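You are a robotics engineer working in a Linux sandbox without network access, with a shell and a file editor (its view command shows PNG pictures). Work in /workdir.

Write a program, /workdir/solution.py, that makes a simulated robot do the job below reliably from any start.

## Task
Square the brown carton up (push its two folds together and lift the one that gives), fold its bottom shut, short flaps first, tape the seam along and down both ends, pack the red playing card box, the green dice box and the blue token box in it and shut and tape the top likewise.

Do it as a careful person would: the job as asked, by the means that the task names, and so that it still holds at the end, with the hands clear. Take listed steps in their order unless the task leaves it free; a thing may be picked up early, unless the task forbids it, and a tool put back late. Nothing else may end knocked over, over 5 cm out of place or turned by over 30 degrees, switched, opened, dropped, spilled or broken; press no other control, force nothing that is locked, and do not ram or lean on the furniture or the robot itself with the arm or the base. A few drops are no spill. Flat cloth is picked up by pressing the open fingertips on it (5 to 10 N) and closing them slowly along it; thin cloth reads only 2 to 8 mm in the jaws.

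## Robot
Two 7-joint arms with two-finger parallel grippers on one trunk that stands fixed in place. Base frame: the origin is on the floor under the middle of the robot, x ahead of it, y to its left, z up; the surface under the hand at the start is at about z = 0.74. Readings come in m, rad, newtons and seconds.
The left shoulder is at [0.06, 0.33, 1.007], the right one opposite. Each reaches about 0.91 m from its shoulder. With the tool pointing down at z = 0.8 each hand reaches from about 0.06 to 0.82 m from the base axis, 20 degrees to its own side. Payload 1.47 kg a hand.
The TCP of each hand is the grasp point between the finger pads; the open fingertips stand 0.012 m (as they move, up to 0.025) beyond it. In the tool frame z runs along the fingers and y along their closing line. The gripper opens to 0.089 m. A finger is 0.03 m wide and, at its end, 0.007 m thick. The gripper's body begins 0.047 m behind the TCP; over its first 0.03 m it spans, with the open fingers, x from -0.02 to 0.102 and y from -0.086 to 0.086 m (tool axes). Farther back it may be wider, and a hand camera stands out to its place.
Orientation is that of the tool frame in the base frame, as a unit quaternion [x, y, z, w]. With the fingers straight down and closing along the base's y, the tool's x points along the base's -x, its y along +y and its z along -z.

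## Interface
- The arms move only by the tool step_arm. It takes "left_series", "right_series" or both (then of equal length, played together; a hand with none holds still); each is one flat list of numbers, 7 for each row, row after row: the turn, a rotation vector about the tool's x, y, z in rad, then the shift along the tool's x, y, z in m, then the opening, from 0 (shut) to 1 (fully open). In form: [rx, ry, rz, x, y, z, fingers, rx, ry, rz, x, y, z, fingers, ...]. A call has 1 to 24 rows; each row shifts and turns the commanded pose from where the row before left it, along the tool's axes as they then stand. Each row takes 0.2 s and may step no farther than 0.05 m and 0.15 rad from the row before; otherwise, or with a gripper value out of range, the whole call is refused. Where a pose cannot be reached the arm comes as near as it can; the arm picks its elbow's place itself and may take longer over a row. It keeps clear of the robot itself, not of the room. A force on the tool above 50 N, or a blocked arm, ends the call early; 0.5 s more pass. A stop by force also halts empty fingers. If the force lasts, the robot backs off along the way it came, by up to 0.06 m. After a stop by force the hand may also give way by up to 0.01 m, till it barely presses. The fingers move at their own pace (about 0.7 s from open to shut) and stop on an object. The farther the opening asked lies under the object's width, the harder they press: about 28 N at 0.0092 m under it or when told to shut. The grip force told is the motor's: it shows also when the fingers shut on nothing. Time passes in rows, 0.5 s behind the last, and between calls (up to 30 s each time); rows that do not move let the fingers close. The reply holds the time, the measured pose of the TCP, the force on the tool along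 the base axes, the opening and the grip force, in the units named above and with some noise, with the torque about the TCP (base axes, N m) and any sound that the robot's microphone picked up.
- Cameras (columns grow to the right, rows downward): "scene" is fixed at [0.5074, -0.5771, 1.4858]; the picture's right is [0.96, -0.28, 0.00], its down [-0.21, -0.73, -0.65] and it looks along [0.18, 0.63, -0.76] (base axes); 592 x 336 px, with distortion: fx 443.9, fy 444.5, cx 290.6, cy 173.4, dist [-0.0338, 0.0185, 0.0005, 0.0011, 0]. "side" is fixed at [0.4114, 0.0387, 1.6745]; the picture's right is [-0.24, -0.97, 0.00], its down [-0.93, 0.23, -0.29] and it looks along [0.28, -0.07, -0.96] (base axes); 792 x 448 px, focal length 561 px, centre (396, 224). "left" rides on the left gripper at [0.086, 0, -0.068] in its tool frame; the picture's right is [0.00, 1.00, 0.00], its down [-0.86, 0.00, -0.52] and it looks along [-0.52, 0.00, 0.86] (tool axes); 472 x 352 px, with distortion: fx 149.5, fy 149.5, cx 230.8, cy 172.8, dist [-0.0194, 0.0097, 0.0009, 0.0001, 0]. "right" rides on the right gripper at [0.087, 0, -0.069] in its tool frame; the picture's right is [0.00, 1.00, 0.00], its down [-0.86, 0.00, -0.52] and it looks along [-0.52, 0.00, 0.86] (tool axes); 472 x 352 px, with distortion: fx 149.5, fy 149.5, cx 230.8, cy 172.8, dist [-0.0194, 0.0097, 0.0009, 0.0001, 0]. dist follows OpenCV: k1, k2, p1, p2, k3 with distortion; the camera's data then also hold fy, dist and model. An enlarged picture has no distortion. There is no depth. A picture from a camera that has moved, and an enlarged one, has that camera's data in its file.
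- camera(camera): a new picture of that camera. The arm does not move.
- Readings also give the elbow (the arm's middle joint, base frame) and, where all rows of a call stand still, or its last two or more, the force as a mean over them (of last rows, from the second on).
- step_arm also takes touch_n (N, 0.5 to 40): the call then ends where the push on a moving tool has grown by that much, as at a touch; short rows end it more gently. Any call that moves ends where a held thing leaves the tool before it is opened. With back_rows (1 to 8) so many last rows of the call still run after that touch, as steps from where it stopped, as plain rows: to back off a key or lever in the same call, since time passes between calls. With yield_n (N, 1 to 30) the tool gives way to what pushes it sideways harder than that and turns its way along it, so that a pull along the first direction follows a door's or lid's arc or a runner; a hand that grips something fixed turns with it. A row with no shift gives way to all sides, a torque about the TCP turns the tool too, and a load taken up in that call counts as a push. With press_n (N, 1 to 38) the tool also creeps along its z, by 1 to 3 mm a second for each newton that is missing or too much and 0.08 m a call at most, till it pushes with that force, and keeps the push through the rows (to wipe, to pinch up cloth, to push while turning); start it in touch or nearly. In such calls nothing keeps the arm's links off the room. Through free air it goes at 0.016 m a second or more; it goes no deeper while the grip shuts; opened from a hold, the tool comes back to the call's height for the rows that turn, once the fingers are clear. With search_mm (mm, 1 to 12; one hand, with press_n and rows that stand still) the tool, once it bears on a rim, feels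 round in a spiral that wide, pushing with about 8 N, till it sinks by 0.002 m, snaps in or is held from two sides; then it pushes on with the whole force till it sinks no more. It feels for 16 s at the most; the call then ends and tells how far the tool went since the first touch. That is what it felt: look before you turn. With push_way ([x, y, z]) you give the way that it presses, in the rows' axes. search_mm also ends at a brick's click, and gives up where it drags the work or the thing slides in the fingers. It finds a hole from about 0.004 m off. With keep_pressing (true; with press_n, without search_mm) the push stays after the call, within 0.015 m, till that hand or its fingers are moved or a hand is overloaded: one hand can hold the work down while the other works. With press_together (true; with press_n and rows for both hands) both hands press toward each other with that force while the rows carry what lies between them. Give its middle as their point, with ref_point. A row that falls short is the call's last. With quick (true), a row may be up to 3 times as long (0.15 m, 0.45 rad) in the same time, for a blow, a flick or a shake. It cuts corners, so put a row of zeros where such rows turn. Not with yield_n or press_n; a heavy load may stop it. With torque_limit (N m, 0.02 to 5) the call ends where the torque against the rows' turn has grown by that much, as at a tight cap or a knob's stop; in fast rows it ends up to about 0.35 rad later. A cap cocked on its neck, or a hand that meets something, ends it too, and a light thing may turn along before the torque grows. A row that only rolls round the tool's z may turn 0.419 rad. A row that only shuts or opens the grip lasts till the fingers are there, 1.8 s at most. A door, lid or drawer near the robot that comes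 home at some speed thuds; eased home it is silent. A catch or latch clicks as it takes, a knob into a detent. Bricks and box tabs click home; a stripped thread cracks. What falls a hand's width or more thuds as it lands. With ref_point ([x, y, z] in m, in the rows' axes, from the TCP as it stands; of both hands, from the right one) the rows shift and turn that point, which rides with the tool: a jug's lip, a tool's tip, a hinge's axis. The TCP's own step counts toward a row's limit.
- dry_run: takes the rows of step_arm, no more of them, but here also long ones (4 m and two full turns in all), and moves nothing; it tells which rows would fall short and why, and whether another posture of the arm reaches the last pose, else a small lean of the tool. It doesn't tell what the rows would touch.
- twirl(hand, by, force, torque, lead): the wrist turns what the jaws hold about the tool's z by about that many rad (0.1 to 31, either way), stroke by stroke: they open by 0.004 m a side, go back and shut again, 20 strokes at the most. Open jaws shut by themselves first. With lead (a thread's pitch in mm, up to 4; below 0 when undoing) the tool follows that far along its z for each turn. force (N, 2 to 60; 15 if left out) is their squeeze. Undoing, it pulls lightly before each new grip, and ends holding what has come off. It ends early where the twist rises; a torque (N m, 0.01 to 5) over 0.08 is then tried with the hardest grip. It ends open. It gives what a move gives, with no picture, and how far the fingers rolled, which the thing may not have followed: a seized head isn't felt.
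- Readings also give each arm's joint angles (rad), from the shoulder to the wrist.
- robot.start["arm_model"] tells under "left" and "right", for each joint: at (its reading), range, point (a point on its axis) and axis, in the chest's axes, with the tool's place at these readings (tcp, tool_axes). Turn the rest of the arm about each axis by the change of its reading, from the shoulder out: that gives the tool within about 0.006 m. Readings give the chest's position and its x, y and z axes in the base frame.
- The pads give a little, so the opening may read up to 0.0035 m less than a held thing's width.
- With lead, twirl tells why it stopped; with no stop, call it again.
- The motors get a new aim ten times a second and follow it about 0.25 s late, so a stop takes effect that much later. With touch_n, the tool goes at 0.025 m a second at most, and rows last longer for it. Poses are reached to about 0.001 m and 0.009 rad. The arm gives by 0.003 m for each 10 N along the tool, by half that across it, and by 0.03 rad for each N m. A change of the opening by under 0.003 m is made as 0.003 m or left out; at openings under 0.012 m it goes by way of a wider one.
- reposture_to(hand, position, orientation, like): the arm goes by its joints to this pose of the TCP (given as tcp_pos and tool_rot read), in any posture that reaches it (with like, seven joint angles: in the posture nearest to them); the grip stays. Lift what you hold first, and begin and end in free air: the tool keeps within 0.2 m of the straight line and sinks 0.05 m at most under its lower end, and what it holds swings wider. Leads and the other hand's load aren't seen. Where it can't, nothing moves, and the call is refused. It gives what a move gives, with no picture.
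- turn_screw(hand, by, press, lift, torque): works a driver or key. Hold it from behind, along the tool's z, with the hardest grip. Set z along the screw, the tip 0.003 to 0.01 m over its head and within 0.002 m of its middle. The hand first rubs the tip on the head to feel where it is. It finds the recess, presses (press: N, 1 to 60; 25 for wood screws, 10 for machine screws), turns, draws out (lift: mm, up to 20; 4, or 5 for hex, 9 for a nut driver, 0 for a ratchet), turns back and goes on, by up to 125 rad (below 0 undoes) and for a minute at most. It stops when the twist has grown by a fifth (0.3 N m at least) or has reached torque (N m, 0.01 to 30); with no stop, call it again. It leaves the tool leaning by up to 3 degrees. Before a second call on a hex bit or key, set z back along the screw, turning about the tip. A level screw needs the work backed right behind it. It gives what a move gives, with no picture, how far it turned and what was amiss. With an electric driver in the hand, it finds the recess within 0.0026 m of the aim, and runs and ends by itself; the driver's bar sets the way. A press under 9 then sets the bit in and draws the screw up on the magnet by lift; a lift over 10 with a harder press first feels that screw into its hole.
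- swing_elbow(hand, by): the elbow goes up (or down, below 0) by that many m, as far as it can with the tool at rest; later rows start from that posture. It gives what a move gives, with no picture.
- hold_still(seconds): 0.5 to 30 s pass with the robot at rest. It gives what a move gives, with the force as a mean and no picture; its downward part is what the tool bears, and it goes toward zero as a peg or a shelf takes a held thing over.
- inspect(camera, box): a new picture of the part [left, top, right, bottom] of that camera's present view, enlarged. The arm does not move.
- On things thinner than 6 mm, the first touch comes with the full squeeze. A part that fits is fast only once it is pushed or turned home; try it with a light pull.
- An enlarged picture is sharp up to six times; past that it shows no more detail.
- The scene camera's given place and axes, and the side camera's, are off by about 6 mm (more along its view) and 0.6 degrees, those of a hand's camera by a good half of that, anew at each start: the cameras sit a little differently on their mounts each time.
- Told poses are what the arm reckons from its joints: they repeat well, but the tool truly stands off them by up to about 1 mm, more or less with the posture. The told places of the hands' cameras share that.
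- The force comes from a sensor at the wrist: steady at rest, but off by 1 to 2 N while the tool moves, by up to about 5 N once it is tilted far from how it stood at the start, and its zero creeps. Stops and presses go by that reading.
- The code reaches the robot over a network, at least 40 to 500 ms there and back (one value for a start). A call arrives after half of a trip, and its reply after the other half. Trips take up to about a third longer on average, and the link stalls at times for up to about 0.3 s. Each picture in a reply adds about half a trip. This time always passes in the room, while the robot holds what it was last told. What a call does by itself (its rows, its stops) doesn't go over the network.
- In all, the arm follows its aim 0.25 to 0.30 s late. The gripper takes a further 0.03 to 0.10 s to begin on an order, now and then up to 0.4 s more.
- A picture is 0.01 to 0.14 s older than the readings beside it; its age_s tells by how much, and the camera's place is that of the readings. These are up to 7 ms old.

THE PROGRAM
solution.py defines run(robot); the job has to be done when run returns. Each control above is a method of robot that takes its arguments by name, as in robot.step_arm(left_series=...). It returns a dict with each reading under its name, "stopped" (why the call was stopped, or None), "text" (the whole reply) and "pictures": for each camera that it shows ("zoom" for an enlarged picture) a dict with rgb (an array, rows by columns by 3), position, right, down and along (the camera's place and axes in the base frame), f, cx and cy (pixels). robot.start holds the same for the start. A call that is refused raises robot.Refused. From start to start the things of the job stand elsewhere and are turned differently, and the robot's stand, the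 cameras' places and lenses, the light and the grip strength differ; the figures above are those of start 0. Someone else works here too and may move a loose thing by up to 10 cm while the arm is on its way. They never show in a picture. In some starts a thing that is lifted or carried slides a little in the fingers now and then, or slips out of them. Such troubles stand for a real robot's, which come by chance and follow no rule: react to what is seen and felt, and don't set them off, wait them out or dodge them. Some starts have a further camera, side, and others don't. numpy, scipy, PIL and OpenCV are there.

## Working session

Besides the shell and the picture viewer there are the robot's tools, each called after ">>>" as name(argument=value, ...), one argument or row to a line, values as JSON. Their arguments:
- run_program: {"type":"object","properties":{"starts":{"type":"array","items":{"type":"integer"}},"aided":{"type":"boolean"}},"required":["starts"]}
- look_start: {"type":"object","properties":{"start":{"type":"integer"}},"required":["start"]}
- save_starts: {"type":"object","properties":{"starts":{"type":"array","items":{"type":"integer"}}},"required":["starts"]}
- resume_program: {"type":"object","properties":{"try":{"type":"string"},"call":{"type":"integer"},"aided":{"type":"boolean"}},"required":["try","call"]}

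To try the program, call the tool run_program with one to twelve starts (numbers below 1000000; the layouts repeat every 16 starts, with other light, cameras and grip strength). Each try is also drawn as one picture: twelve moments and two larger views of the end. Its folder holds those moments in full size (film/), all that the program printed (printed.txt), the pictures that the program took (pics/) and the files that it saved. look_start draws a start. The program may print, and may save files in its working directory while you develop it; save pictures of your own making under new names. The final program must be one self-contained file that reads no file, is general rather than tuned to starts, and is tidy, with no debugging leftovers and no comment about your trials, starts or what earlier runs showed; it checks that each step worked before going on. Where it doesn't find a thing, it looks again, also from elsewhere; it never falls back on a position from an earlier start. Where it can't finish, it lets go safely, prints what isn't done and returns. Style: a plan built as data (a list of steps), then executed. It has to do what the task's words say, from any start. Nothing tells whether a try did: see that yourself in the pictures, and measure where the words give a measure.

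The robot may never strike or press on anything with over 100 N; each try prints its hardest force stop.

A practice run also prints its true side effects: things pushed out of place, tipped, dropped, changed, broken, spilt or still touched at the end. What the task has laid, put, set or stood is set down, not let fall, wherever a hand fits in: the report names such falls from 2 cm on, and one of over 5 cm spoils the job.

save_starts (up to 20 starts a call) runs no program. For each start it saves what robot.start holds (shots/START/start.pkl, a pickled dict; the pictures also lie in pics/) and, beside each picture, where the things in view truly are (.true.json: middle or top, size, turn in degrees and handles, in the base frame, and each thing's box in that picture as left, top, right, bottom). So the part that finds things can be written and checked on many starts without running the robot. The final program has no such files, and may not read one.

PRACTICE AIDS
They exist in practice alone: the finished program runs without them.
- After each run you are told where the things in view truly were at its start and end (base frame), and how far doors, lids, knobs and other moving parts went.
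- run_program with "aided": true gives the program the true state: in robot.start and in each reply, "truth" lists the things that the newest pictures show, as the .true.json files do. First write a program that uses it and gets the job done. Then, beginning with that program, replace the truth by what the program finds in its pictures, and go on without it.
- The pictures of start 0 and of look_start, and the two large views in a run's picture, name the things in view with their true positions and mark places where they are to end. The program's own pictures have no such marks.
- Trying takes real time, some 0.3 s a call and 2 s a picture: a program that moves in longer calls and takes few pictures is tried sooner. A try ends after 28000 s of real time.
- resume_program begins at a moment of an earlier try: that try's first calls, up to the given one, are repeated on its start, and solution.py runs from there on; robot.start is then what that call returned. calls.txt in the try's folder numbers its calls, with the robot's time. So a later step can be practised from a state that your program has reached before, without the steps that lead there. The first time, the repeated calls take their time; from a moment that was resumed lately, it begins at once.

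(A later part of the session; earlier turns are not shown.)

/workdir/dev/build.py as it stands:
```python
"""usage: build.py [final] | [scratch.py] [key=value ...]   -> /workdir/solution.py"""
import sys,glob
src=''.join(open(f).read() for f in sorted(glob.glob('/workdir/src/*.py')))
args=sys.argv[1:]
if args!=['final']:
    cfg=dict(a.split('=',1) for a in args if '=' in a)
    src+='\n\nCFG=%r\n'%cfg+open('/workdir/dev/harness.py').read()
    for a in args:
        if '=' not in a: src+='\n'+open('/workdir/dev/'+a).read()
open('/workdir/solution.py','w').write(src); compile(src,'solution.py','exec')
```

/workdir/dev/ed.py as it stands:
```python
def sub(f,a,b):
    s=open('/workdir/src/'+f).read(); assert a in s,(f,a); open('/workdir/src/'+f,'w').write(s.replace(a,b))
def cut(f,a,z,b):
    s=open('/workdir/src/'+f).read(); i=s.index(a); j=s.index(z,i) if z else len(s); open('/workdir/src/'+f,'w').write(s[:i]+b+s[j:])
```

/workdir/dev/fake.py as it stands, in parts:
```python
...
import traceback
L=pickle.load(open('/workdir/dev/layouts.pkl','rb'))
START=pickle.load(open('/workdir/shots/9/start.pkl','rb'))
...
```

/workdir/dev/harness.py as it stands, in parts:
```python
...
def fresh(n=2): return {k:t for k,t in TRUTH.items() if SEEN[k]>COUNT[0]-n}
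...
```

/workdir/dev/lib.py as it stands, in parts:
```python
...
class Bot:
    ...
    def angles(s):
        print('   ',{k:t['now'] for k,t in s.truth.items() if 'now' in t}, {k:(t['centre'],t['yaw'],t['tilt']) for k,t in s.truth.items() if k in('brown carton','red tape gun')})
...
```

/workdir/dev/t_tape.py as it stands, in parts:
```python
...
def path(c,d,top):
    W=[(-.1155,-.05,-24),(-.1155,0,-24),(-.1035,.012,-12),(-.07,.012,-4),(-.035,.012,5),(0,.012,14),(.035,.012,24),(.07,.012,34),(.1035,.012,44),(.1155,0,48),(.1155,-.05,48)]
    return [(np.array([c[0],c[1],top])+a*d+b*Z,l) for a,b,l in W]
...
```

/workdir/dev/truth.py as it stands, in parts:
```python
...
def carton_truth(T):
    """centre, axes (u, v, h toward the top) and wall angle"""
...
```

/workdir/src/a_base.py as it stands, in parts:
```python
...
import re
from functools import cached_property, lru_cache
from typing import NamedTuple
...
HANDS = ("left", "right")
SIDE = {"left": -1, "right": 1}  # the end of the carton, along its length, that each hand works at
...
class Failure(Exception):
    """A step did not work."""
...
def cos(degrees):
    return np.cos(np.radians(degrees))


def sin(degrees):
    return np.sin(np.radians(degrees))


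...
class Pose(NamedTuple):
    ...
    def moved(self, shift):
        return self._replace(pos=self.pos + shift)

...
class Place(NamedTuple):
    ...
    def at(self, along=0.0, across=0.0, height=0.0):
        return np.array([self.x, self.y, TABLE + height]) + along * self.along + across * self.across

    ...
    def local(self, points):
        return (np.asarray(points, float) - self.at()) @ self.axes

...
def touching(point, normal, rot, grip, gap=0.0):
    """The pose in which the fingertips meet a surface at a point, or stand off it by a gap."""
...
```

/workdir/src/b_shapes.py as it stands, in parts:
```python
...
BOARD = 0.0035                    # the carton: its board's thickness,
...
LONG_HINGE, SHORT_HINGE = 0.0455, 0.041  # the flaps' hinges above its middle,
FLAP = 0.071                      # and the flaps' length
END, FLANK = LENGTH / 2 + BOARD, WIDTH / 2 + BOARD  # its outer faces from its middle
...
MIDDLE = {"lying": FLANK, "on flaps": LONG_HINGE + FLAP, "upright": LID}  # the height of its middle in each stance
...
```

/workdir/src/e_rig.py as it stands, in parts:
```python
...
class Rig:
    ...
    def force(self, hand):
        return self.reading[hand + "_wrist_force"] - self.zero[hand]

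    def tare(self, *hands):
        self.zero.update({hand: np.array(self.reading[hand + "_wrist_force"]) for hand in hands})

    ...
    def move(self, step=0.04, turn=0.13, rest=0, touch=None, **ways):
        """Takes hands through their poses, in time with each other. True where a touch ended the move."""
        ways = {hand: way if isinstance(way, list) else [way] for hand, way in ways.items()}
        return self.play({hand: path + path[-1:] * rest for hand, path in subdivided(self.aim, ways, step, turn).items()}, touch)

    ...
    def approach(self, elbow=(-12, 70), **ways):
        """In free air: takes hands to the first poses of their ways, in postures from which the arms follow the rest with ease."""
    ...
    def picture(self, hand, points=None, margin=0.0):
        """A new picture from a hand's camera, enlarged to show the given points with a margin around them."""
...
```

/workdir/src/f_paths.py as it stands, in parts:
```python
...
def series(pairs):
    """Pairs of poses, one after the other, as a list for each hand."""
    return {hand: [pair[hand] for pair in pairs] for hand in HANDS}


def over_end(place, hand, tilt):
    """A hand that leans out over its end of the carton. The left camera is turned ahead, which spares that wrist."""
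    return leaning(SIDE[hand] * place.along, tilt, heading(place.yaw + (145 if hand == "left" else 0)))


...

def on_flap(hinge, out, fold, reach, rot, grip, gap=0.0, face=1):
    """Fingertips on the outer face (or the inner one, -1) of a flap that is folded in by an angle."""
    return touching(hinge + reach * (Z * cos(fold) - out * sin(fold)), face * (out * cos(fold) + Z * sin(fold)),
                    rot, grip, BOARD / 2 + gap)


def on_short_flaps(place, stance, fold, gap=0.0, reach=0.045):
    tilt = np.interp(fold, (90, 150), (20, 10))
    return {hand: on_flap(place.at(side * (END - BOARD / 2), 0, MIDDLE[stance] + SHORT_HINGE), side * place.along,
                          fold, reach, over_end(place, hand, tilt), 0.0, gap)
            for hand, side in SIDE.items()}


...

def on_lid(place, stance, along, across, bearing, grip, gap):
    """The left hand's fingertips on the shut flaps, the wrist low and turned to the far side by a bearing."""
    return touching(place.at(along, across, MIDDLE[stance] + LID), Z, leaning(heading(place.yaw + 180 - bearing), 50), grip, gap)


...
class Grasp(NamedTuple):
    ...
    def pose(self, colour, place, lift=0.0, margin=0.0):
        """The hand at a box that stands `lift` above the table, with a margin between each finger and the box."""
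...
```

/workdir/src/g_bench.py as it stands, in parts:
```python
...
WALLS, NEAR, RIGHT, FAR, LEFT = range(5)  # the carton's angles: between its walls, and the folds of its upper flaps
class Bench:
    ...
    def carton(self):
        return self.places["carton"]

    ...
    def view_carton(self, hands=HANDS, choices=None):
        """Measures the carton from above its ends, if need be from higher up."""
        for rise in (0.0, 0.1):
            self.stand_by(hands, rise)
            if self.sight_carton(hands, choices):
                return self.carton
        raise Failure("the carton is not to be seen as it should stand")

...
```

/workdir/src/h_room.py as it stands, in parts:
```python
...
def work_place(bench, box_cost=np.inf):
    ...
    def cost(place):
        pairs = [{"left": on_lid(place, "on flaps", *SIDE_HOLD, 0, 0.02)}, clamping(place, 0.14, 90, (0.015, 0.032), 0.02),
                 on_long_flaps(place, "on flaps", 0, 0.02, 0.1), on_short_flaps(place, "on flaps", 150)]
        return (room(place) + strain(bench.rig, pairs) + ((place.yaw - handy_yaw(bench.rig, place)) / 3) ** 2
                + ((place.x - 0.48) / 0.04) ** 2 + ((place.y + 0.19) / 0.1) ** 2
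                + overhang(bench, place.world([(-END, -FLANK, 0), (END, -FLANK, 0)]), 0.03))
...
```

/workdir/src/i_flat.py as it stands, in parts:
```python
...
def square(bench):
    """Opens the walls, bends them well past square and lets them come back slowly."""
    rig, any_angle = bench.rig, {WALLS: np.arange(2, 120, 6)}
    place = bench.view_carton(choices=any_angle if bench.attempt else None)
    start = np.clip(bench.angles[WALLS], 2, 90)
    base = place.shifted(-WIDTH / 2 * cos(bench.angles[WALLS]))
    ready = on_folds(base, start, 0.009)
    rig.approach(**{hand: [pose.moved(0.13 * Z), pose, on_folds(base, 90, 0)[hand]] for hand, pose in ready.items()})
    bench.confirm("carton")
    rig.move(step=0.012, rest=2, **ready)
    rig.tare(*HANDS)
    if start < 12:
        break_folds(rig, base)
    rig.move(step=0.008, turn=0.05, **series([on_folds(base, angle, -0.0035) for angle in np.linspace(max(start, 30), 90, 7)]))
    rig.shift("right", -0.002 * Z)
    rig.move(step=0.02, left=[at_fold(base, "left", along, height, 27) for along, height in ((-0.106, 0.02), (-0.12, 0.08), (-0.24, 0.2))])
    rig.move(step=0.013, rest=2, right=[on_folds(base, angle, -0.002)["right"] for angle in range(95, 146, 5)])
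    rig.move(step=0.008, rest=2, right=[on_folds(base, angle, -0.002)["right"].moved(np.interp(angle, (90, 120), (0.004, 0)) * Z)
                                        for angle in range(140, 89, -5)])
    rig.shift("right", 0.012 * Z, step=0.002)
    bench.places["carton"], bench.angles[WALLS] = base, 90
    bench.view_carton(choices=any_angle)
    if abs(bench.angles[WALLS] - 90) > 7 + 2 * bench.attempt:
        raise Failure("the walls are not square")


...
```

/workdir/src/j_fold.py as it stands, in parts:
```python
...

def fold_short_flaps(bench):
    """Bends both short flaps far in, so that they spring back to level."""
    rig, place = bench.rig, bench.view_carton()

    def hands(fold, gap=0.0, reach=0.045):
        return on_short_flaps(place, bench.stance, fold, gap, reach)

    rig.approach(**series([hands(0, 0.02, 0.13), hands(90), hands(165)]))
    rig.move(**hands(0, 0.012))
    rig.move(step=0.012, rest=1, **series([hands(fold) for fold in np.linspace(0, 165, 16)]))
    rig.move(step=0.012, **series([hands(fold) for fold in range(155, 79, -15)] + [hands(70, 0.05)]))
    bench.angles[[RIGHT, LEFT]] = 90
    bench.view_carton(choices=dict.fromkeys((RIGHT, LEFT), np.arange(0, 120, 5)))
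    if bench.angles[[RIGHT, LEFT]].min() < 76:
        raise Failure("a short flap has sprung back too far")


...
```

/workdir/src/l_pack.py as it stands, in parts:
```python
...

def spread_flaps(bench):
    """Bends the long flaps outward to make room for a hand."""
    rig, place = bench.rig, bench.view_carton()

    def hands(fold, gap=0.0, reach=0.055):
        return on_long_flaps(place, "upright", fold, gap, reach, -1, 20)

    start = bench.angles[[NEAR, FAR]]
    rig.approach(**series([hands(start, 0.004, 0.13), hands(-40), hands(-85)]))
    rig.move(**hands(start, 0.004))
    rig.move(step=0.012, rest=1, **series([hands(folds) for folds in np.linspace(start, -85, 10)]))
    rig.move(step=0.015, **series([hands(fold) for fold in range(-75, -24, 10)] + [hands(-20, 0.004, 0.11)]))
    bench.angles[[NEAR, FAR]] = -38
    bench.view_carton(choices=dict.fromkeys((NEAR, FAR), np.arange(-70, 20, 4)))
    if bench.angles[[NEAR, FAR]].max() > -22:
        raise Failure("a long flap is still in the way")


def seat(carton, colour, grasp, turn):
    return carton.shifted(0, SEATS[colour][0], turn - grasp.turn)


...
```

```bash
cd /workdir/dev; cat > /tmp/e.py <<'E'
import sys; sys.path.insert(0,'/workdir/dev')
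from ed import *
cut('f_paths.py','def on_short_flaps','def on_lid','''FLAP_REACHES = (0.034, 0.048)  # how far from the hinge the left and the right hand push


def on_short_flaps(place, stance, folds, gap=0.0, beyond=0.0):
    return {hand: on_flap(place.at(side * (END - BOARD / 2), 0, MIDDLE[stance] + SHORT_HINGE), side * place.along,
                          fold, reach + beyond, over_end(place, hand, np.interp(fold, (90, 150), (20, 10))), 0.0, gap)
            for (hand, side), fold, reach in zip(SIDE.items(), np.broadcast_to(folds, 2), FLAP_REACHES)}


def on_long_flaps(place, stance, folds, gap=0.0, beyond=0.0, face=1, tilt=32):
    """The left hand on the near flap and the right hand on the far one."""
    return {hand: on_flap(place.at(0.008 * side, side * (FLANK - BOARD / 2), MIDDLE[stance] + LONG_HINGE), side * place.across,
                          fold, reach + beyond, over_end(place, hand, tilt), 0.0, gap, face)
            for (hand, side), fold, reach in zip(SIDE.items(), np.broadcast_to(folds, 2), FLAP_REACHES)}


''')
sub('h_room.py','on_long_flaps(place, "on flaps", 0, 0.02, 0.1)','on_long_flaps(place, "on flaps", 0, 0.02, 0.055)')
cut('j_fold.py','def fold_short_flaps',None,'''def bend_flaps(rig, hands, start, goal, back):
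    """Bends two opposite flaps, each hand at `hands(folds, gap, beyond)`, and eases them back.

    The carton weighs next to nothing, so the left hand braces it until the right one bears down on its flap.
    """
    way = np.sign(goal)
    brace, ahead = way * start + 22, min(abs(goal), 88)
    stages = way * np.minimum(np.maximum.accumulate([way * start, brace, (brace[0], ahead), (ahead, ahead), (180, 180)]), abs(goal))
    rig.move(**hands(start, 0.01))
    rig.move(step=0.012, rest=1, **series([hands(folds) for one, other in zip(stages, stages[1:])
                                           for folds in np.linspace(one, other, int(np.abs(other - one).max() / 11) + 2)[1:]]))
    rig.move(step=0.012, **series([hands(fold) for fold in np.linspace(goal, back, 8)[1:]]))


def fold_short_flaps(bench):
    """Bends both short flaps far in, so that they spring back to level."""
    rig, any_fold = bench.rig, dict.fromkeys((LEFT, RIGHT), np.arange(-20, 120, 5))
    place = bench.view_carton(choices=any_fold)
    hands, start = partial(on_short_flaps, place, bench.stance), np.minimum(bench.angles[[LEFT, RIGHT]], 90)
    rig.approach(**series([raised(hands(start, 0.01), 0.09), hands(90), hands(165)]))
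    bend_flaps(rig, hands, start, 165, 75)
    bench.angles[[LEFT, RIGHT]] = 90
    bench.view_carton(choices=any_fold)
    if bench.angles[[LEFT, RIGHT]].min() < 76:
        raise Failure("a short flap has sprung back too far")


def fold_long_flaps(bench):
    """Folds both long flaps down; they spring back half way."""
    rig, any_fold = bench.rig, dict.fromkeys((NEAR, FAR), np.arange(-50, 91, 4))
    place = bench.view_carton(choices=any_fold)
    hands, start = partial(on_long_flaps, place, bench.stance), bench.angles[[NEAR, FAR]]
    rig.approach(**series([hands(start, 0.012, 0.09), hands(45), hands(90)]))
    bend_flaps(rig, hands, start, 92, 30)
    bench.angles[[NEAR, FAR]] = 42
    bench.view_carton(choices=any_fold)
    if bench.angles[[NEAR, FAR]].min() < 25:
        raise Failure("a long flap is not folded")
''')
cut('l_pack.py','    rig, place = bench.rig, bench.view_carton()','    if bench.angles[[NEAR, FAR]].max()','''    rig, any_fold = bench.rig, dict.fromkeys((NEAR, FAR), np.arange(-70, 20, 4))
    place = bench.view_carton(choices=any_fold)
    hands, start = partial(on_long_flaps, place, "upright", face=-1, tilt=20), bench.angles[[NEAR, FAR]]
    rig.approach(**series([hands(start, 0.01, 0.085), hands(-40), hands(-85)]))
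    bend_flaps(rig, hands, start, -85, -25)
    bench.angles[[NEAR, FAR]] = -38
    bench.view_carton(choices=any_fold)
''')
sub('a_base.py','cached_property, lru_cache','cached_property, lru_cache, partial')
sub('f_paths.py','def over_end','''def raised(pair, by):
    return {hand: pose.moved(by * Z) for hand, pose in pair.items()}


def over_end''')
sub('i_flat.py','range(95, 146, 5)','range(94, 140, 5)')
sub('i_flat.py','range(140, 89, -5)','range(135, 89, -5)')
E
python /tmp/e.py; python fake.py 9 stop=14; cd ..; python dev/build.py tries=1 stop=14
```

```text
L9 [  0.5   -0.24 -84.  ] t299 rep rollL,take_gR,tapeL,tapeL,returnR,rollL,rollL 
    7 fold_long_flaps>bend_flaps l hands -0.000733 | 7 fold_long_flaps>bend_flaps r hands -0.000733 | 9 tape>approach r J7 0.0398 | 9 tape>reposture l J7 0.0817 | 9 tape>approach l J7 0.0817 | 9 tape l J7 0.041 | 9 tape r J7 0 | 13 spread_flaps>approach r hands 0.00724 | 13 spread_flaps>bend_flaps r hands 0.00724
```

```bash
cd /workdir/dev; sed -i 's/place.at(0.008 \* side, side \* (FLANK/place.at(0.018 * side, side * (FLANK/' ../src/f_paths.py; python fake.py 9 stop=14; cd ..; python dev/build.py tries=1 stop=14
```

```text
L9 [  0.5   -0.24 -84.  ] t299 rep rollL,take_gR,tapeL,tapeL,returnR,rollL,rollL 
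    9 tape>approach r J7 0.0398 | 9 tape>reposture l J7 0.0817 | 9 tape>approach l J7 0.0817 | 9 tape l J7 0.041 | 9 tape r J7 0
```

>>> resume_program(
  try="042_start9",
  call=77,
  aided=true,
)

```text
start 9: the program ran to its end; ended at 154 s after 14 calls; force stops 0; side effects: none; picture: runs/043_start9/film.png
truly, at the start (base frame, m): brown carton middle [0.554, -0.09, 0.742], turned -97.0 degrees; red playing card box middle [0.437, 0.085, 0.75], turned 177.0 degrees; brown carton inside top [0.515, -0.085, 0.813], turned -97.0 degrees; green dice box middle [0.586, 0.078, 0.758], turned -167.0 degrees; blue token box middle [0.704, 0.138, 0.756], turned 75.0 degrees; brown carton back wall middle [0.536, -0.229, 0.751], turned to 178.0 degrees (shut 90.0, open 0.0); brown carton back bottom flap middle [0.455, -0.219, 0.751], turned to 0.0 degrees (shut 90.0, open 0.0); brown carton back top flap middle [0.616, -0.24, 0.751], turned to 0.0 degrees (shut 90.0, open 0.0); brown carton right top flap middle [0.609, -0.269, 0.744], turned to -0.0 degrees (shut 90.0, open 0.0); brown carton left wall middle [0.558, -0.06, 0.748], turned to 2.0 degrees (shut 90.0, open 0.0); brown carton front bottom flap middle [0.473, -0.08, 0.742], turned to 0.0 degrees (shut 90.0, open 0.0); brown carton front top flap middle [0.635, -0.101, 0.742], turned to 0.0 degrees (shut 90.0, open 0.0); brown carton left bottom flap middle [0.481, -0.05, 0.748], turned to 0.0 degrees (shut 90.0, open 0.0); brown carton left top flap middle [0.635, -0.07, 0.748], turned to 0.0 degrees (shut 90.0, open 0.0); red tape gun middle [0.72, -0.455, 0.769], turned -10.0 degrees; valve spool middle [0.561, -0.615, 0.764], turned -87.0 degrees
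truly, at the end (base frame, m): brown carton middle [0.427, -0.303, 0.856], turned -82.0 degrees; red playing card box middle [0.437, 0.085, 0.75], turned 177.0 degrees; brown carton inside top [0.498, -0.293, 0.896], turned -82.0 degrees; green dice box middle [0.586, 0.078, 0.758], turned -167.0 degrees; blue token box middle [0.704, 0.138, 0.756], turned 75.0 degrees; brown carton right bottom flap middle [0.512, -0.375, 0.925], turned to 42.2 degrees (shut 90.0, open 0.0); brown carton back bottom flap middle [0.571, -0.292, 0.938], turned to -0.0 degrees (shut 90.0, open 0.0); brown carton front bottom flap middle [0.427, -0.303, 0.938], turned to 0.0 degrees (shut 90.0, open 0.0); brown carton left bottom flap middle [0.484, -0.198, 0.934], turned to 1.5 degrees (shut 90.0, open 0.0); brown carton right wall middle [0.514, -0.398, 0.856], turned to 85.9 degrees (shut 90.0, open 0.0); brown carton back wall middle [0.571, -0.292, 0.856], turned to 94.1 degrees (shut 90.0, open 0.0); brown carton left wall middle [0.484, -0.197, 0.856], turned to 85.9 degrees (shut 90.0, open 0.0); brown carton right top flap middle [0.514, -0.398, 0.779], turned to -0.0 degrees (shut 90.0, open 0.0); brown carton back top flap middle [0.57, -0.292, 0.775], turned to 0.4 degrees (shut 90.0, open 0.0); brown carton left top flap middle [0.484, -0.197, 0.779], turned to -0.0 degrees (shut 90.0, open 0.0); brown carton front top flap middle [0.428, -0.303, 0.775], turned to 0.7 degrees (shut 90.0, open 0.0)
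truly, parts that move: brown carton back wall turns from 90 (shut) to 0 (open) degrees: 178 at the start, 45 to 178 on the way, 94.1 at the end; brown carton back bottom flap turns from 90 (shut) to 0 (open) degrees: 0 at the start, 0 to 0 on the way, -0 at the end; brown carton back top flap turns from 90 (shut) to 0 (open) degrees: 0 at the start, 0 to 0.4 on the way, 0.4 at the end; brown carton right top flap turns from 90 (shut) to 0 (open) degrees: -0 at the start, -0 to -0 on the way, -0 at the end; brown carton left wall turns from 90 (shut) to 0 (open) degrees: 2 at the start, 2 to 135 on the way, 85.9 at the end; brown carton front bottom flap turns from 90 (shut) to 0 (open) degrees: 0 at the start, 0 to 0 on the way, 0 at the end; brown carton front top flap turns from 90 (shut) to 0 (open) degrees: 0 at the start, 0 to 0.7 on the way, 0.7 at the end; brown carton left bottom flap turns from 90 (shut) to 0 (open) degrees: 0 at the start, 0 to 1.5 on the way, 1.5 at the end
fold the bottom's short flaps: a short flap has sprung back too far
GAVE UP 6 fold the bottom's short flaps
6@77 t 152 real 50
```

```bash
cd /workdir; cat runs/043_start9/log.txt | cut -c1-260; ls runs/043_start9/film
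```

```text
77 resumed 1.3310_0.4756_-0.0808_1.0529_0.5138_-0.3783_1.0535.st [ 1.334   0.4755 -0.081   1.053   0.5139 -0.379   1.0538]
77 ===== 6 fold the bottom's short flaps
78 t135 fold_short_flaps>view_carton>stand_by L F[ 0.  -0.3 -0.6] w88.8 e0.6 sw35 q[-0.4  1.2  2.4] R F[-0.7  0.2 -1.1] w88.8 e1.1 sw-3 q[0.3 1.4 1.1] 
80 FIT on flaps n2 at [  0.495  -0.23  -82.557] sup 0.73 {4: -1, 2: 1} ERR 0.2 -0.1 0.2 z -0.2 | walls 90 flaps [0, 0, 0, 0] 1.3s
81 t138 fold_short_flaps>approach L F[ 0.1  0.  -0.4] w0.0 e0.3 sw41 q[-0.5  1.1  2.2] R F[-0.6  0.4 -1.4] w0.0 e0.8 sw-0 q[0.3 1.5 1.1] 
82 t140 fold_short_flaps>bend_flaps L F[ 0.4 -0.4 -0.2] w0.0 e0.2 sw40 q[-0.6  0.9  2.2] R F[-0.4  0.4 -0.9] w0.0 e0.6 sw9 q[0.2 1.2 1.2] 
83 t145 fold_short_flaps>bend_flaps L F[-0.1 -0.3 -1. ] w0.0 e1.2 sw42 q[-0.7  1.   2.3] R F[-0.8  0.6 -1.3] w0.0 e0.1 sw6 q[0.2 0.9 1.3] 
84 t147 fold_short_flaps>bend_flaps L F[-0.1  0.  -0.6] w0.0 e1.3 sw40 q[-0.7  1.   2.3] R F[-1.   0.8 -1.3] w0.0 e0.2 sw11 q[-0.   0.9  1.5] 
85 t149 fold_short_flaps>bend_flaps L F[-0.1 -0.2 -0.5] w0.0 e0.7 sw42 q[-0.7  0.9  2.3] R F[-0.8  0.4 -1.2] w0.0 e1.1 sw-2 q[0.4 1.1 1.2] 
86 t150 fold_short_flaps>view_carton>stand_by L F[ 0.1 -0.1 -0.6] w0.0 e1.1 sw42 q[-0.6  1.1  2.2] R F[-0.4  0.3 -1.1] w0.0 e1.0 sw-15 q[0.6 1.4 1.1] 
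87 t152 fold_short_flaps>view_carton>stand_by L F[ 0.2 -0.1 -0.7] w88.3 e0.6 sw33 q[-0.4  1.2  2.4] R F[-0.6  0.7 -1.4] w88.3 e0.9 sw-2 q[0.3 1.5 1.1] 
89 FIT on flaps n2 at [  0.49   -0.215 -72.345] sup 0.38 {4: 39, 2: 115} ERR -9.3 82.1 9.2 z -0.2 | walls 86 flaps [0, 42, 0, 2] 1.3s
91 FIT on flaps n2 at [  0.5    -0.294 -81.46 ] sup 0.67 {4: 1, 2: 42} ERR 0.6 3.5 0.0 z -0.2 | walls 86 flaps [0, 42, 0, 2] 2.5s
00_0s.png
01_14s.png
02_26s.png
03_40s.png
04_52s.png
05_64s.png
06_81s.png
07_100s.png
08_111s.png
09_125s.png
10_145s.png
11_154s.png
```

View /workdir/runs/043_start9/film/10_145s.png

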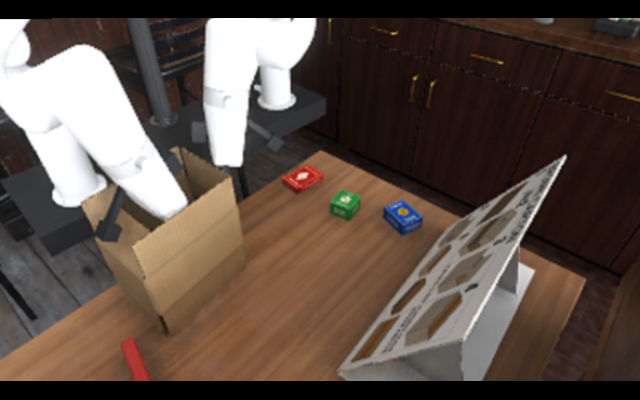

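```bash
cd /workdir/dev; cat > x_a.py <<'E'
def tr(b,tag):
    v=b.rig.picture('right'); T=fresh(1); c=carton_truth(T)
    print(tag,'L',np.round(b.rig.force('left')@b.carton.axes,1),'R',np.round(b.rig.force('right')@b.carton.axes,1),np.round(1e3*b.carton.local(c[0])) if c else '',[round(T[k]['now']) if k in T else None for k in('left wall','left bottom flap','right bottom flap','front bottom flap','back bottom flap')])
def after(b):
    rig=b.rig; place=b.carton; hands=partial(on_short_flaps,place,b.stance)
    rig.approach(**series([raised(hands(0, 0.01), 0.09), hands(90), hands(165)]))
    rig.move(rest=2,left=hands(0,.01)['left'],right=hands(0,0.01,-.055)['right']); rig.tare(*HANDS)
    rig.move(right=hands(0,0,-.055)['right'])
    for f in(0,5,10,20,30,45,60,75,88):
        rig.move(step=.005,rest=2,left=hands(f)['left']); tr(b,f)
    rig.move(right=[hands(0,.01,-.055)['right'],hands(0,.01)['right']])
    for f in(0,5,10,20,30,45,60,75,88):
        rig.move(step=.005,rest=2,right=hands(f)['right']); tr(b,f)
E
cd ..; python dev/build.py x_a.py tries=1 stop=6
```

```text
(no output)
```

>>> resume_program(
  try="042_start9",
  call=77,
  aided=true,
)

```text
start 9: the program ran to its end; ended at 171 s after 40 calls; force stops 0; side effects: prize carton left bottom is still touched; prize carton right bottom is still touched; picture: runs/044_start9/film.png
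truly, at the start (base frame, m): brown carton middle [0.554, -0.09, 0.742], turned -97.0 degrees; red playing card box middle [0.437, 0.085, 0.75], turned 177.0 degrees; brown carton inside top [0.515, -0.085, 0.813], turned -97.0 degrees; green dice box middle [0.586, 0.078, 0.758], turned -167.0 degrees; blue token box middle [0.704, 0.138, 0.756], turned 75.0 degrees; brown carton back wall middle [0.536, -0.229, 0.751], turned to 178.0 degrees (shut 90.0, open 0.0); brown carton back bottom flap middle [0.455, -0.219, 0.751], turned to 0.0 degrees (shut 90.0, open 0.0); brown carton back top flap middle [0.616, -0.24, 0.751], turned to 0.0 degrees (shut 90.0, open 0.0); brown carton right top flap middle [0.609, -0.269, 0.744], turned to -0.0 degrees (shut 90.0, open 0.0); brown carton left wall middle [0.558, -0.06, 0.748], turned to 2.0 degrees (shut 90.0, open 0.0); brown carton front bottom flap middle [0.473, -0.08, 0.742], turned to 0.0 degrees (shut 90.0, open 0.0); brown carton front top flap middle [0.635, -0.101, 0.742], turned to 0.0 degrees (shut 90.0, open 0.0); brown carton left bottom flap middle [0.481, -0.05, 0.748], turned to 0.0 degrees (shut 90.0, open 0.0); brown carton left top flap middle [0.635, -0.07, 0.748], turned to 0.0 degrees (shut 90.0, open 0.0); red tape gun middle [0.72, -0.455, 0.769], turned -10.0 degrees; valve spool middle [0.561, -0.615, 0.764], turned -87.0 degrees
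truly, at the end (base frame, m): brown carton middle [0.423, -0.239, 0.856], turned -82.0 degrees; red playing card box middle [0.437, 0.085, 0.75], turned 177.0 degrees; brown carton inside top [0.494, -0.23, 0.896], turned -82.0 degrees; green dice box middle [0.586, 0.078, 0.758], turned -167.0 degrees; blue token box middle [0.704, 0.138, 0.756], turned 75.0 degrees; brown carton left bottom flap middle [0.484, -0.166, 0.903], turned to 82.6 degrees (shut 90.0, open 0.0); brown carton right bottom flap middle [0.504, -0.297, 0.9], turned to 86.6 degrees (shut 90.0, open 0.0); brown carton left wall middle [0.48, -0.131, 0.856], turned to 88.1 degrees (shut 90.0, open 0.0); brown carton back bottom flap middle [0.566, -0.224, 0.938], turned to 0.0 degrees (shut 90.0, open 0.0); brown carton front bottom flap middle [0.423, -0.239, 0.938], turned to 0.0 degrees (shut 90.0, open 0.0); brown carton right wall middle [0.508, -0.333, 0.856], turned to 88.1 degrees (shut 90.0, open 0.0); brown carton back wall middle [0.566, -0.224, 0.856], turned to 91.9 degrees (shut 90.0, open 0.0); brown carton left top flap middle [0.48, -0.131, 0.779], turned to -0.0 degrees (shut 90.0, open 0.0); brown carton right top flap middle [0.508, -0.333, 0.779], turned to -0.0 degrees (shut 90.0, open 0.0); brown carton back top flap middle [0.565, -0.224, 0.775], turned to 0.3 degrees (shut 90.0, open 0.0); brown carton front top flap middle [0.424, -0.239, 0.775], turned to 1.7 degrees (shut 90.0, open 0.0)
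truly, parts that move: brown carton back wall turns from 90 (shut) to 0 (open) degrees: 178 at the start, 89.8 to 178 on the way, 91.9 at the end; brown carton back bottom flap turns from 90 (shut) to 0 (open) degrees: 0 at the start, 0 to 0 on the way, 0 at the end; brown carton back top flap turns from 90 (shut) to 0 (open) degrees: 0 at the start, 0 to 0.3 on the way, 0.3 at the end; brown carton right top flap turns from 90 (shut) to 0 (open) degrees: -0 at the start, -0 to -0 on the way, -0 at the end; brown carton left wall turns from 90 (shut) to 0 (open) degrees: 2 at the start, 2 to 90.2 on the way, 88.1 at the end; brown carton front bottom flap turns from 90 (shut) to 0 (open) degrees: 0 at the start, 0 to 0 on the way, 0 at the end; brown carton front top flap turns from 90 (shut) to 0 (open) degrees: 0 at the start, 0 to 2.2 on the way, 1.7 at the end; brown carton left bottom flap turns from 90 (shut) to 0 (open) degrees: 0 at the start, 0 to 83.3 on the way, 82.6 at the end
0 L [-0.3  0.   0.2] R [ 0.   0.  -0.3] [ -0.  -1. 116.] [89, 0, 0, 0, 0]
5 L [-1.7  0.1 -0.2] R [ 1.8 -0.1 -0.2] [  1.   0. 117.] [89, 2, 0, 0, 0]
10 L [-3.2 -0.2  0.3] R [ 3.  -0.1 -0.3] [  1.   0. 117.] [89, 5, 0, 0, 0]
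20 L [-5.7  0.1  0.6] R [ 5.  -0.2 -0.2] [  3.   1. 118.] [89, 10, 0, 0, 0]
30 L [-8.   0.1  1.4] R [ 7.5 -0.2 -0.5] [  5.   2. 117.] [90, 14, 0, 0, 0]
45 L [-8.7  0.2  1.3] R [ 8.3 -0.3 -0.2] [  6.   3. 117.] [90, 31, 0, 0, 0]
60 L [-6.3 -0.3  2.9] R [ 7.4 -0.1 -0.4] [  5.   2. 117.] [90, 52, 0, 0, 0]
75 L [-3.4  0.4  2.9] R [ 3.8  0.1 -0.3] [  2.  -1. 116.] [90, 70, 0, 0, 0]
88 L [-3.5  1.3  4.9] R [ 4.4  0.1 -0.4] [  3.  -1. 117.] [89, 80, 0, 0, 0]
0 L [-1.4  0.1  4.6] R [ 1.9  0.4 -0.6] [  4.  -1. 116.] [88, 80, 4, 0, 0]
5 L [-2.6 -0.3  4.3] R [ 2.9  0.3 -0.4] [  4.  -1. 117.] [88, 81, 8, 0, 0]
10 L [-2.8 -0.2  3.9] R [3.5 0.  0.6] [  3.  -1. 117.] [88, 82, 11, 0, 0]
20 L [-2.9 -0.2  3.8] R [5.  0.2 1.7] [  3.  -1. 117.] [88, 83, 20, 0, 0]
30 L [-2.8 -0.2  3.7] R [4.4 0.  1.8] [  2.  -1. 118.] [88, 83, 30, 0, 0]
45 L [-2.9 -0.4  3.8] R [4.7 0.2 1.5] [  2.  -1. 117.] [88, 83, 44, 0, 0]
60 L [-2.2 -0.1  3.5] R [ 3.5 -0.2  2. ] [  2.  -2. 116.] [88, 83, 59, 0, 0]
75 L [-2.2  0.3  3.7] R [2.6 0.8 2.4] [  2.  -2. 116.] [88, 83, 73, 0, 0]
88 L [-2.2  0.2  3.7] R [1.8 0.4 3. ] [  2.  -1. 116.] [88, 83, 87, 0, 0]
6@77 t 170 real 107
```

```bash
cd /workdir/dev; cat > /tmp/e.py <<'E'
import sys; sys.path.insert(0,'/workdir/dev')
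from ed import *
cut('f_paths.py','def on_flap(','def on_lid','''def on_flap(hinge, out, fold, reach, rot, gap, face=1):
    """Shut fingertips on the outer face (or the inner one, -1) of a flap that is folded in by an angle."""
    if fold * face < 0:  # it leans toward the fingers and meets them with its edge
        fold, reach, gap = 0, reach - 1.3 * FLAP * (1 - cos(fold)), gap + FLAP * abs(sin(fold))
    return touching(hinge + reach * (Z * cos(fold) - out * sin(fold)), face * (out * cos(fold) + Z * sin(fold)),
                    rot, 0.0, BOARD / 2 + gap)


def on_short_flaps(place, stance, folds, gap=0.0, reach=0.04):
    return {hand: on_flap(place.at(side * (END - BOARD / 2), 0, MIDDLE[stance] + SHORT_HINGE), side * place.along,
                          fold, reach, over_end(place, hand, np.interp(fold, (90, 150), (20, 10))), gap)
            for (hand, side), fold in zip(SIDE.items(), np.broadcast_to(folds, 2))}


def on_long_flaps(place, stance, folds, gap=0.0, reach=0.04, face=1, tilt=32):
    """The left hand on the near flap and the right hand on the far one."""
    return {hand: on_flap(place.at(0.018 * side, side * (FLANK - BOARD / 2), MIDDLE[stance] + LONG_HINGE), side * place.across,
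                          fold, reach, over_end(place, hand, tilt), gap, face)
            for (hand, side), fold in zip(SIDE.items(), np.broadcast_to(folds, 2))}


''')
sub('h_room.py','on_long_flaps(place, "on flaps", 0, 0.02, 0.055)','on_long_flaps(place, "on flaps", 0, 0.02, 0.1)')
cut('j_fold.py','def bend_flaps',None,'''def bend_flaps(bench, flaps, poses, goal, rest):
    """Bends two opposite flaps to an angle and eases them back to where they should rest. Returns their folds.

    At first the fingers wipe toward the hinges, which presses the light carton down so that it does not slide.
    """
    rig, any_fold = bench.rig, dict.fromkeys(flaps, np.arange(-60, max(goal, 20) * 0.5 + 40, 4))
    hands = partial(poses, bench.view_carton(choices=any_fold), bench.stance)
    start, way = bench.angles[list(flaps)], np.sign(goal)
    upright = way * np.maximum(way * start, 0)
    rig.approach(**series([raised(hands(start, 0.01, 0.06), 0.08), hands(goal / 2), hands(goal)]))
    rig.move(**hands(start, 0.01, 0.06))
    rig.move(step=0.012, rest=1, **series([hands(folds, 0, np.interp(abs(folds - upright).min(), (0, 40), (0.06, 0.04)))
                                           for folds in np.linspace(upright, goal, abs(goal) // 10)]))
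    rig.move(step=0.012, **series([hands(fold) for fold in np.linspace(goal, rest - 15 * way, 8)[1:]]))
    bench.angles[list(flaps)] = rest
    bench.view_carton(choices=any_fold)
    return bench.angles[list(flaps)]


def fold_short_flaps(bench):
    """Bends both short flaps far in, so that they spring back to level."""
    if bend_flaps(bench, (LEFT, RIGHT), on_short_flaps, 165, 90).min() < 76:
        raise Failure("a short flap has sprung back too far")


def fold_long_flaps(bench):
    """Folds both long flaps down; they spring back half way."""
    if bend_flaps(bench, (NEAR, FAR), on_long_flaps, 92, 42).min() < 25:
        raise Failure("a long flap is not folded")


def spread_flaps(bench):
    """Bends the long flaps outward to make room for a hand."""
    if bend_flaps(bench, (NEAR, FAR), partial(on_long_flaps, face=-1, tilt=20), -90, -40).max() > -25:
        raise Failure("a long flap is still in the way")
''')
cut('l_pack.py','def spread_flaps','def seat','')
E
python /tmp/e.py; python fake.py 9 stop=14; cd ..; python dev/build.py tries=1 stop=14
```

```text
L9 [  0.5   -0.24 -84.  ] t292 rep rollL,take_gR,tapeL,tapeL,returnR,rollL,rollL 
    9 tape>approach r J7 0.0398 | 9 tape>reposture l J7 0.0817 | 9 tape>approach l J7 0.0817 | 9 tape l J7 0.041 | 9 tape r J7 0
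```

>>> resume_program(
  try="042_start9",
  call=77,
  aided=true,
)

```text
start 9: the program ran to its end; ended at 292 s after 89 calls; force stops 0; side effects: prize tape gun is still touched; picture: runs/045_start9/film.png
truly, at the start (base frame, m): brown carton middle [0.554, -0.09, 0.742], turned -97.0 degrees; red playing card box middle [0.437, 0.085, 0.75], turned 177.0 degrees; brown carton inside top [0.515, -0.085, 0.813], turned -97.0 degrees; green dice box middle [0.586, 0.078, 0.758], turned -167.0 degrees; blue token box middle [0.704, 0.138, 0.756], turned 75.0 degrees; brown carton back wall middle [0.536, -0.229, 0.751], turned to 178.0 degrees (shut 90.0, open 0.0); brown carton back bottom flap middle [0.455, -0.219, 0.751], turned to 0.0 degrees (shut 90.0, open 0.0); brown carton back top flap middle [0.616, -0.24, 0.751], turned to 0.0 degrees (shut 90.0, open 0.0); brown carton right top flap middle [0.609, -0.269, 0.744], turned to -0.0 degrees (shut 90.0, open 0.0); brown carton left wall middle [0.558, -0.06, 0.748], turned to 2.0 degrees (shut 90.0, open 0.0); brown carton front bottom flap middle [0.473, -0.08, 0.742], turned to 0.0 degrees (shut 90.0, open 0.0); brown carton front top flap middle [0.635, -0.101, 0.742], turned to 0.0 degrees (shut 90.0, open 0.0); brown carton left bottom flap middle [0.481, -0.05, 0.748], turned to 0.0 degrees (shut 90.0, open 0.0); brown carton left top flap middle [0.635, -0.07, 0.748], turned to 0.0 degrees (shut 90.0, open 0.0); red tape gun middle [0.72, -0.455, 0.769], turned -10.0 degrees; valve spool middle [0.561, -0.615, 0.764], turned -87.0 degrees
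truly, at the end (base frame, m): brown carton middle [0.528, -0.293, 0.856], turned -38.0 degrees; red playing card box middle [0.437, 0.085, 0.75], turned 177.0 degrees; brown carton inside top [0.572, -0.236, 0.896], turned -38.0 degrees; green dice box middle [0.586, 0.078, 0.758], turned -167.0 degrees; blue token box middle [0.704, 0.138, 0.756], turned 75.0 degrees; red tape gun middle [0.721, -0.46, 1.038], turned -9.0 degrees; brown carton left bottom flap middle [0.521, -0.198, 0.898], turned to 90.0 degrees (shut 90.0, open 0.0); brown carton left wall middle [0.493, -0.175, 0.856], turned to 88.4 degrees (shut 90.0, open 0.0); brown carton back bottom flap middle [0.597, -0.21, 0.902], turned to 90.3 degrees (shut 90.0, open 0.0); brown carton right bottom flap middle [0.627, -0.277, 0.898], turned to 90.0 degrees (shut 90.0, open 0.0); brown carton right wall middle [0.654, -0.3, 0.856], turned to 88.4 degrees (shut 90.0, open 0.0); brown carton front bottom flap middle [0.55, -0.265, 0.902], turned to 90.3 degrees (shut 90.0, open 0.0); brown carton back wall middle [0.619, -0.182, 0.856], turned to 91.6 degrees (shut 90.0, open 0.0); brown carton left top flap middle [0.493, -0.175, 0.779], turned to -0.0 degrees (shut 90.0, open 0.0); faucet lever middle [0.708, -0.606, 0.771], turned -87.0 degrees; brown carton right top flap middle [0.654, -0.3, 0.779], turned to -0.0 degrees (shut 90.0, open 0.0)
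truly, parts that move: brown carton back wall turns from 90 (shut) to 0 (open) degrees: 178 at the start, 90.3 to 178 on the way, 91.6 at the end; brown carton back bottom flap turns from 90 (shut) to 0 (open) degrees: 0 at the start, 0 to 90.3 on the way, 90.3 at the end; brown carton back top flap turns from 90 (shut) to 0 (open) degrees: 0 at the start, -0.9 to 2.9 on the way, -0.4 at the end; brown carton right top flap turns from 90 (shut) to 0 (open) degrees: -0 at the start, -0 to -0 on the way, -0 at the end; brown carton left wall turns from 90 (shut) to 0 (open) degrees: 2 at the start, 2 to 89.7 on the way, 88.4 at the end; brown carton front bottom flap turns from 90 (shut) to 0 (open) degrees: 0 at the start, 0 to 90.4 on the way, 90.3 at the end; brown carton front top flap turns from 90 (shut) to 0 (open) degrees: 0 at the start, -0.9 to 0.6 on the way, 0.2 at the end; brown carton left bottom flap turns from 90 (shut) to 0 (open) degrees: 0 at the start, 0 to 156.8 on the way, 90 at the end
put the gun back: the arm was stopped: stopped in row 7 (right hand): the force on the tool changed by as much as was asked; the commanded pose now lies on the row's line, as far along as the tool got
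GAVE UP 10 put the gun back
6@77 7@88 8@99 9@109 10@157 t 292 real 426
```

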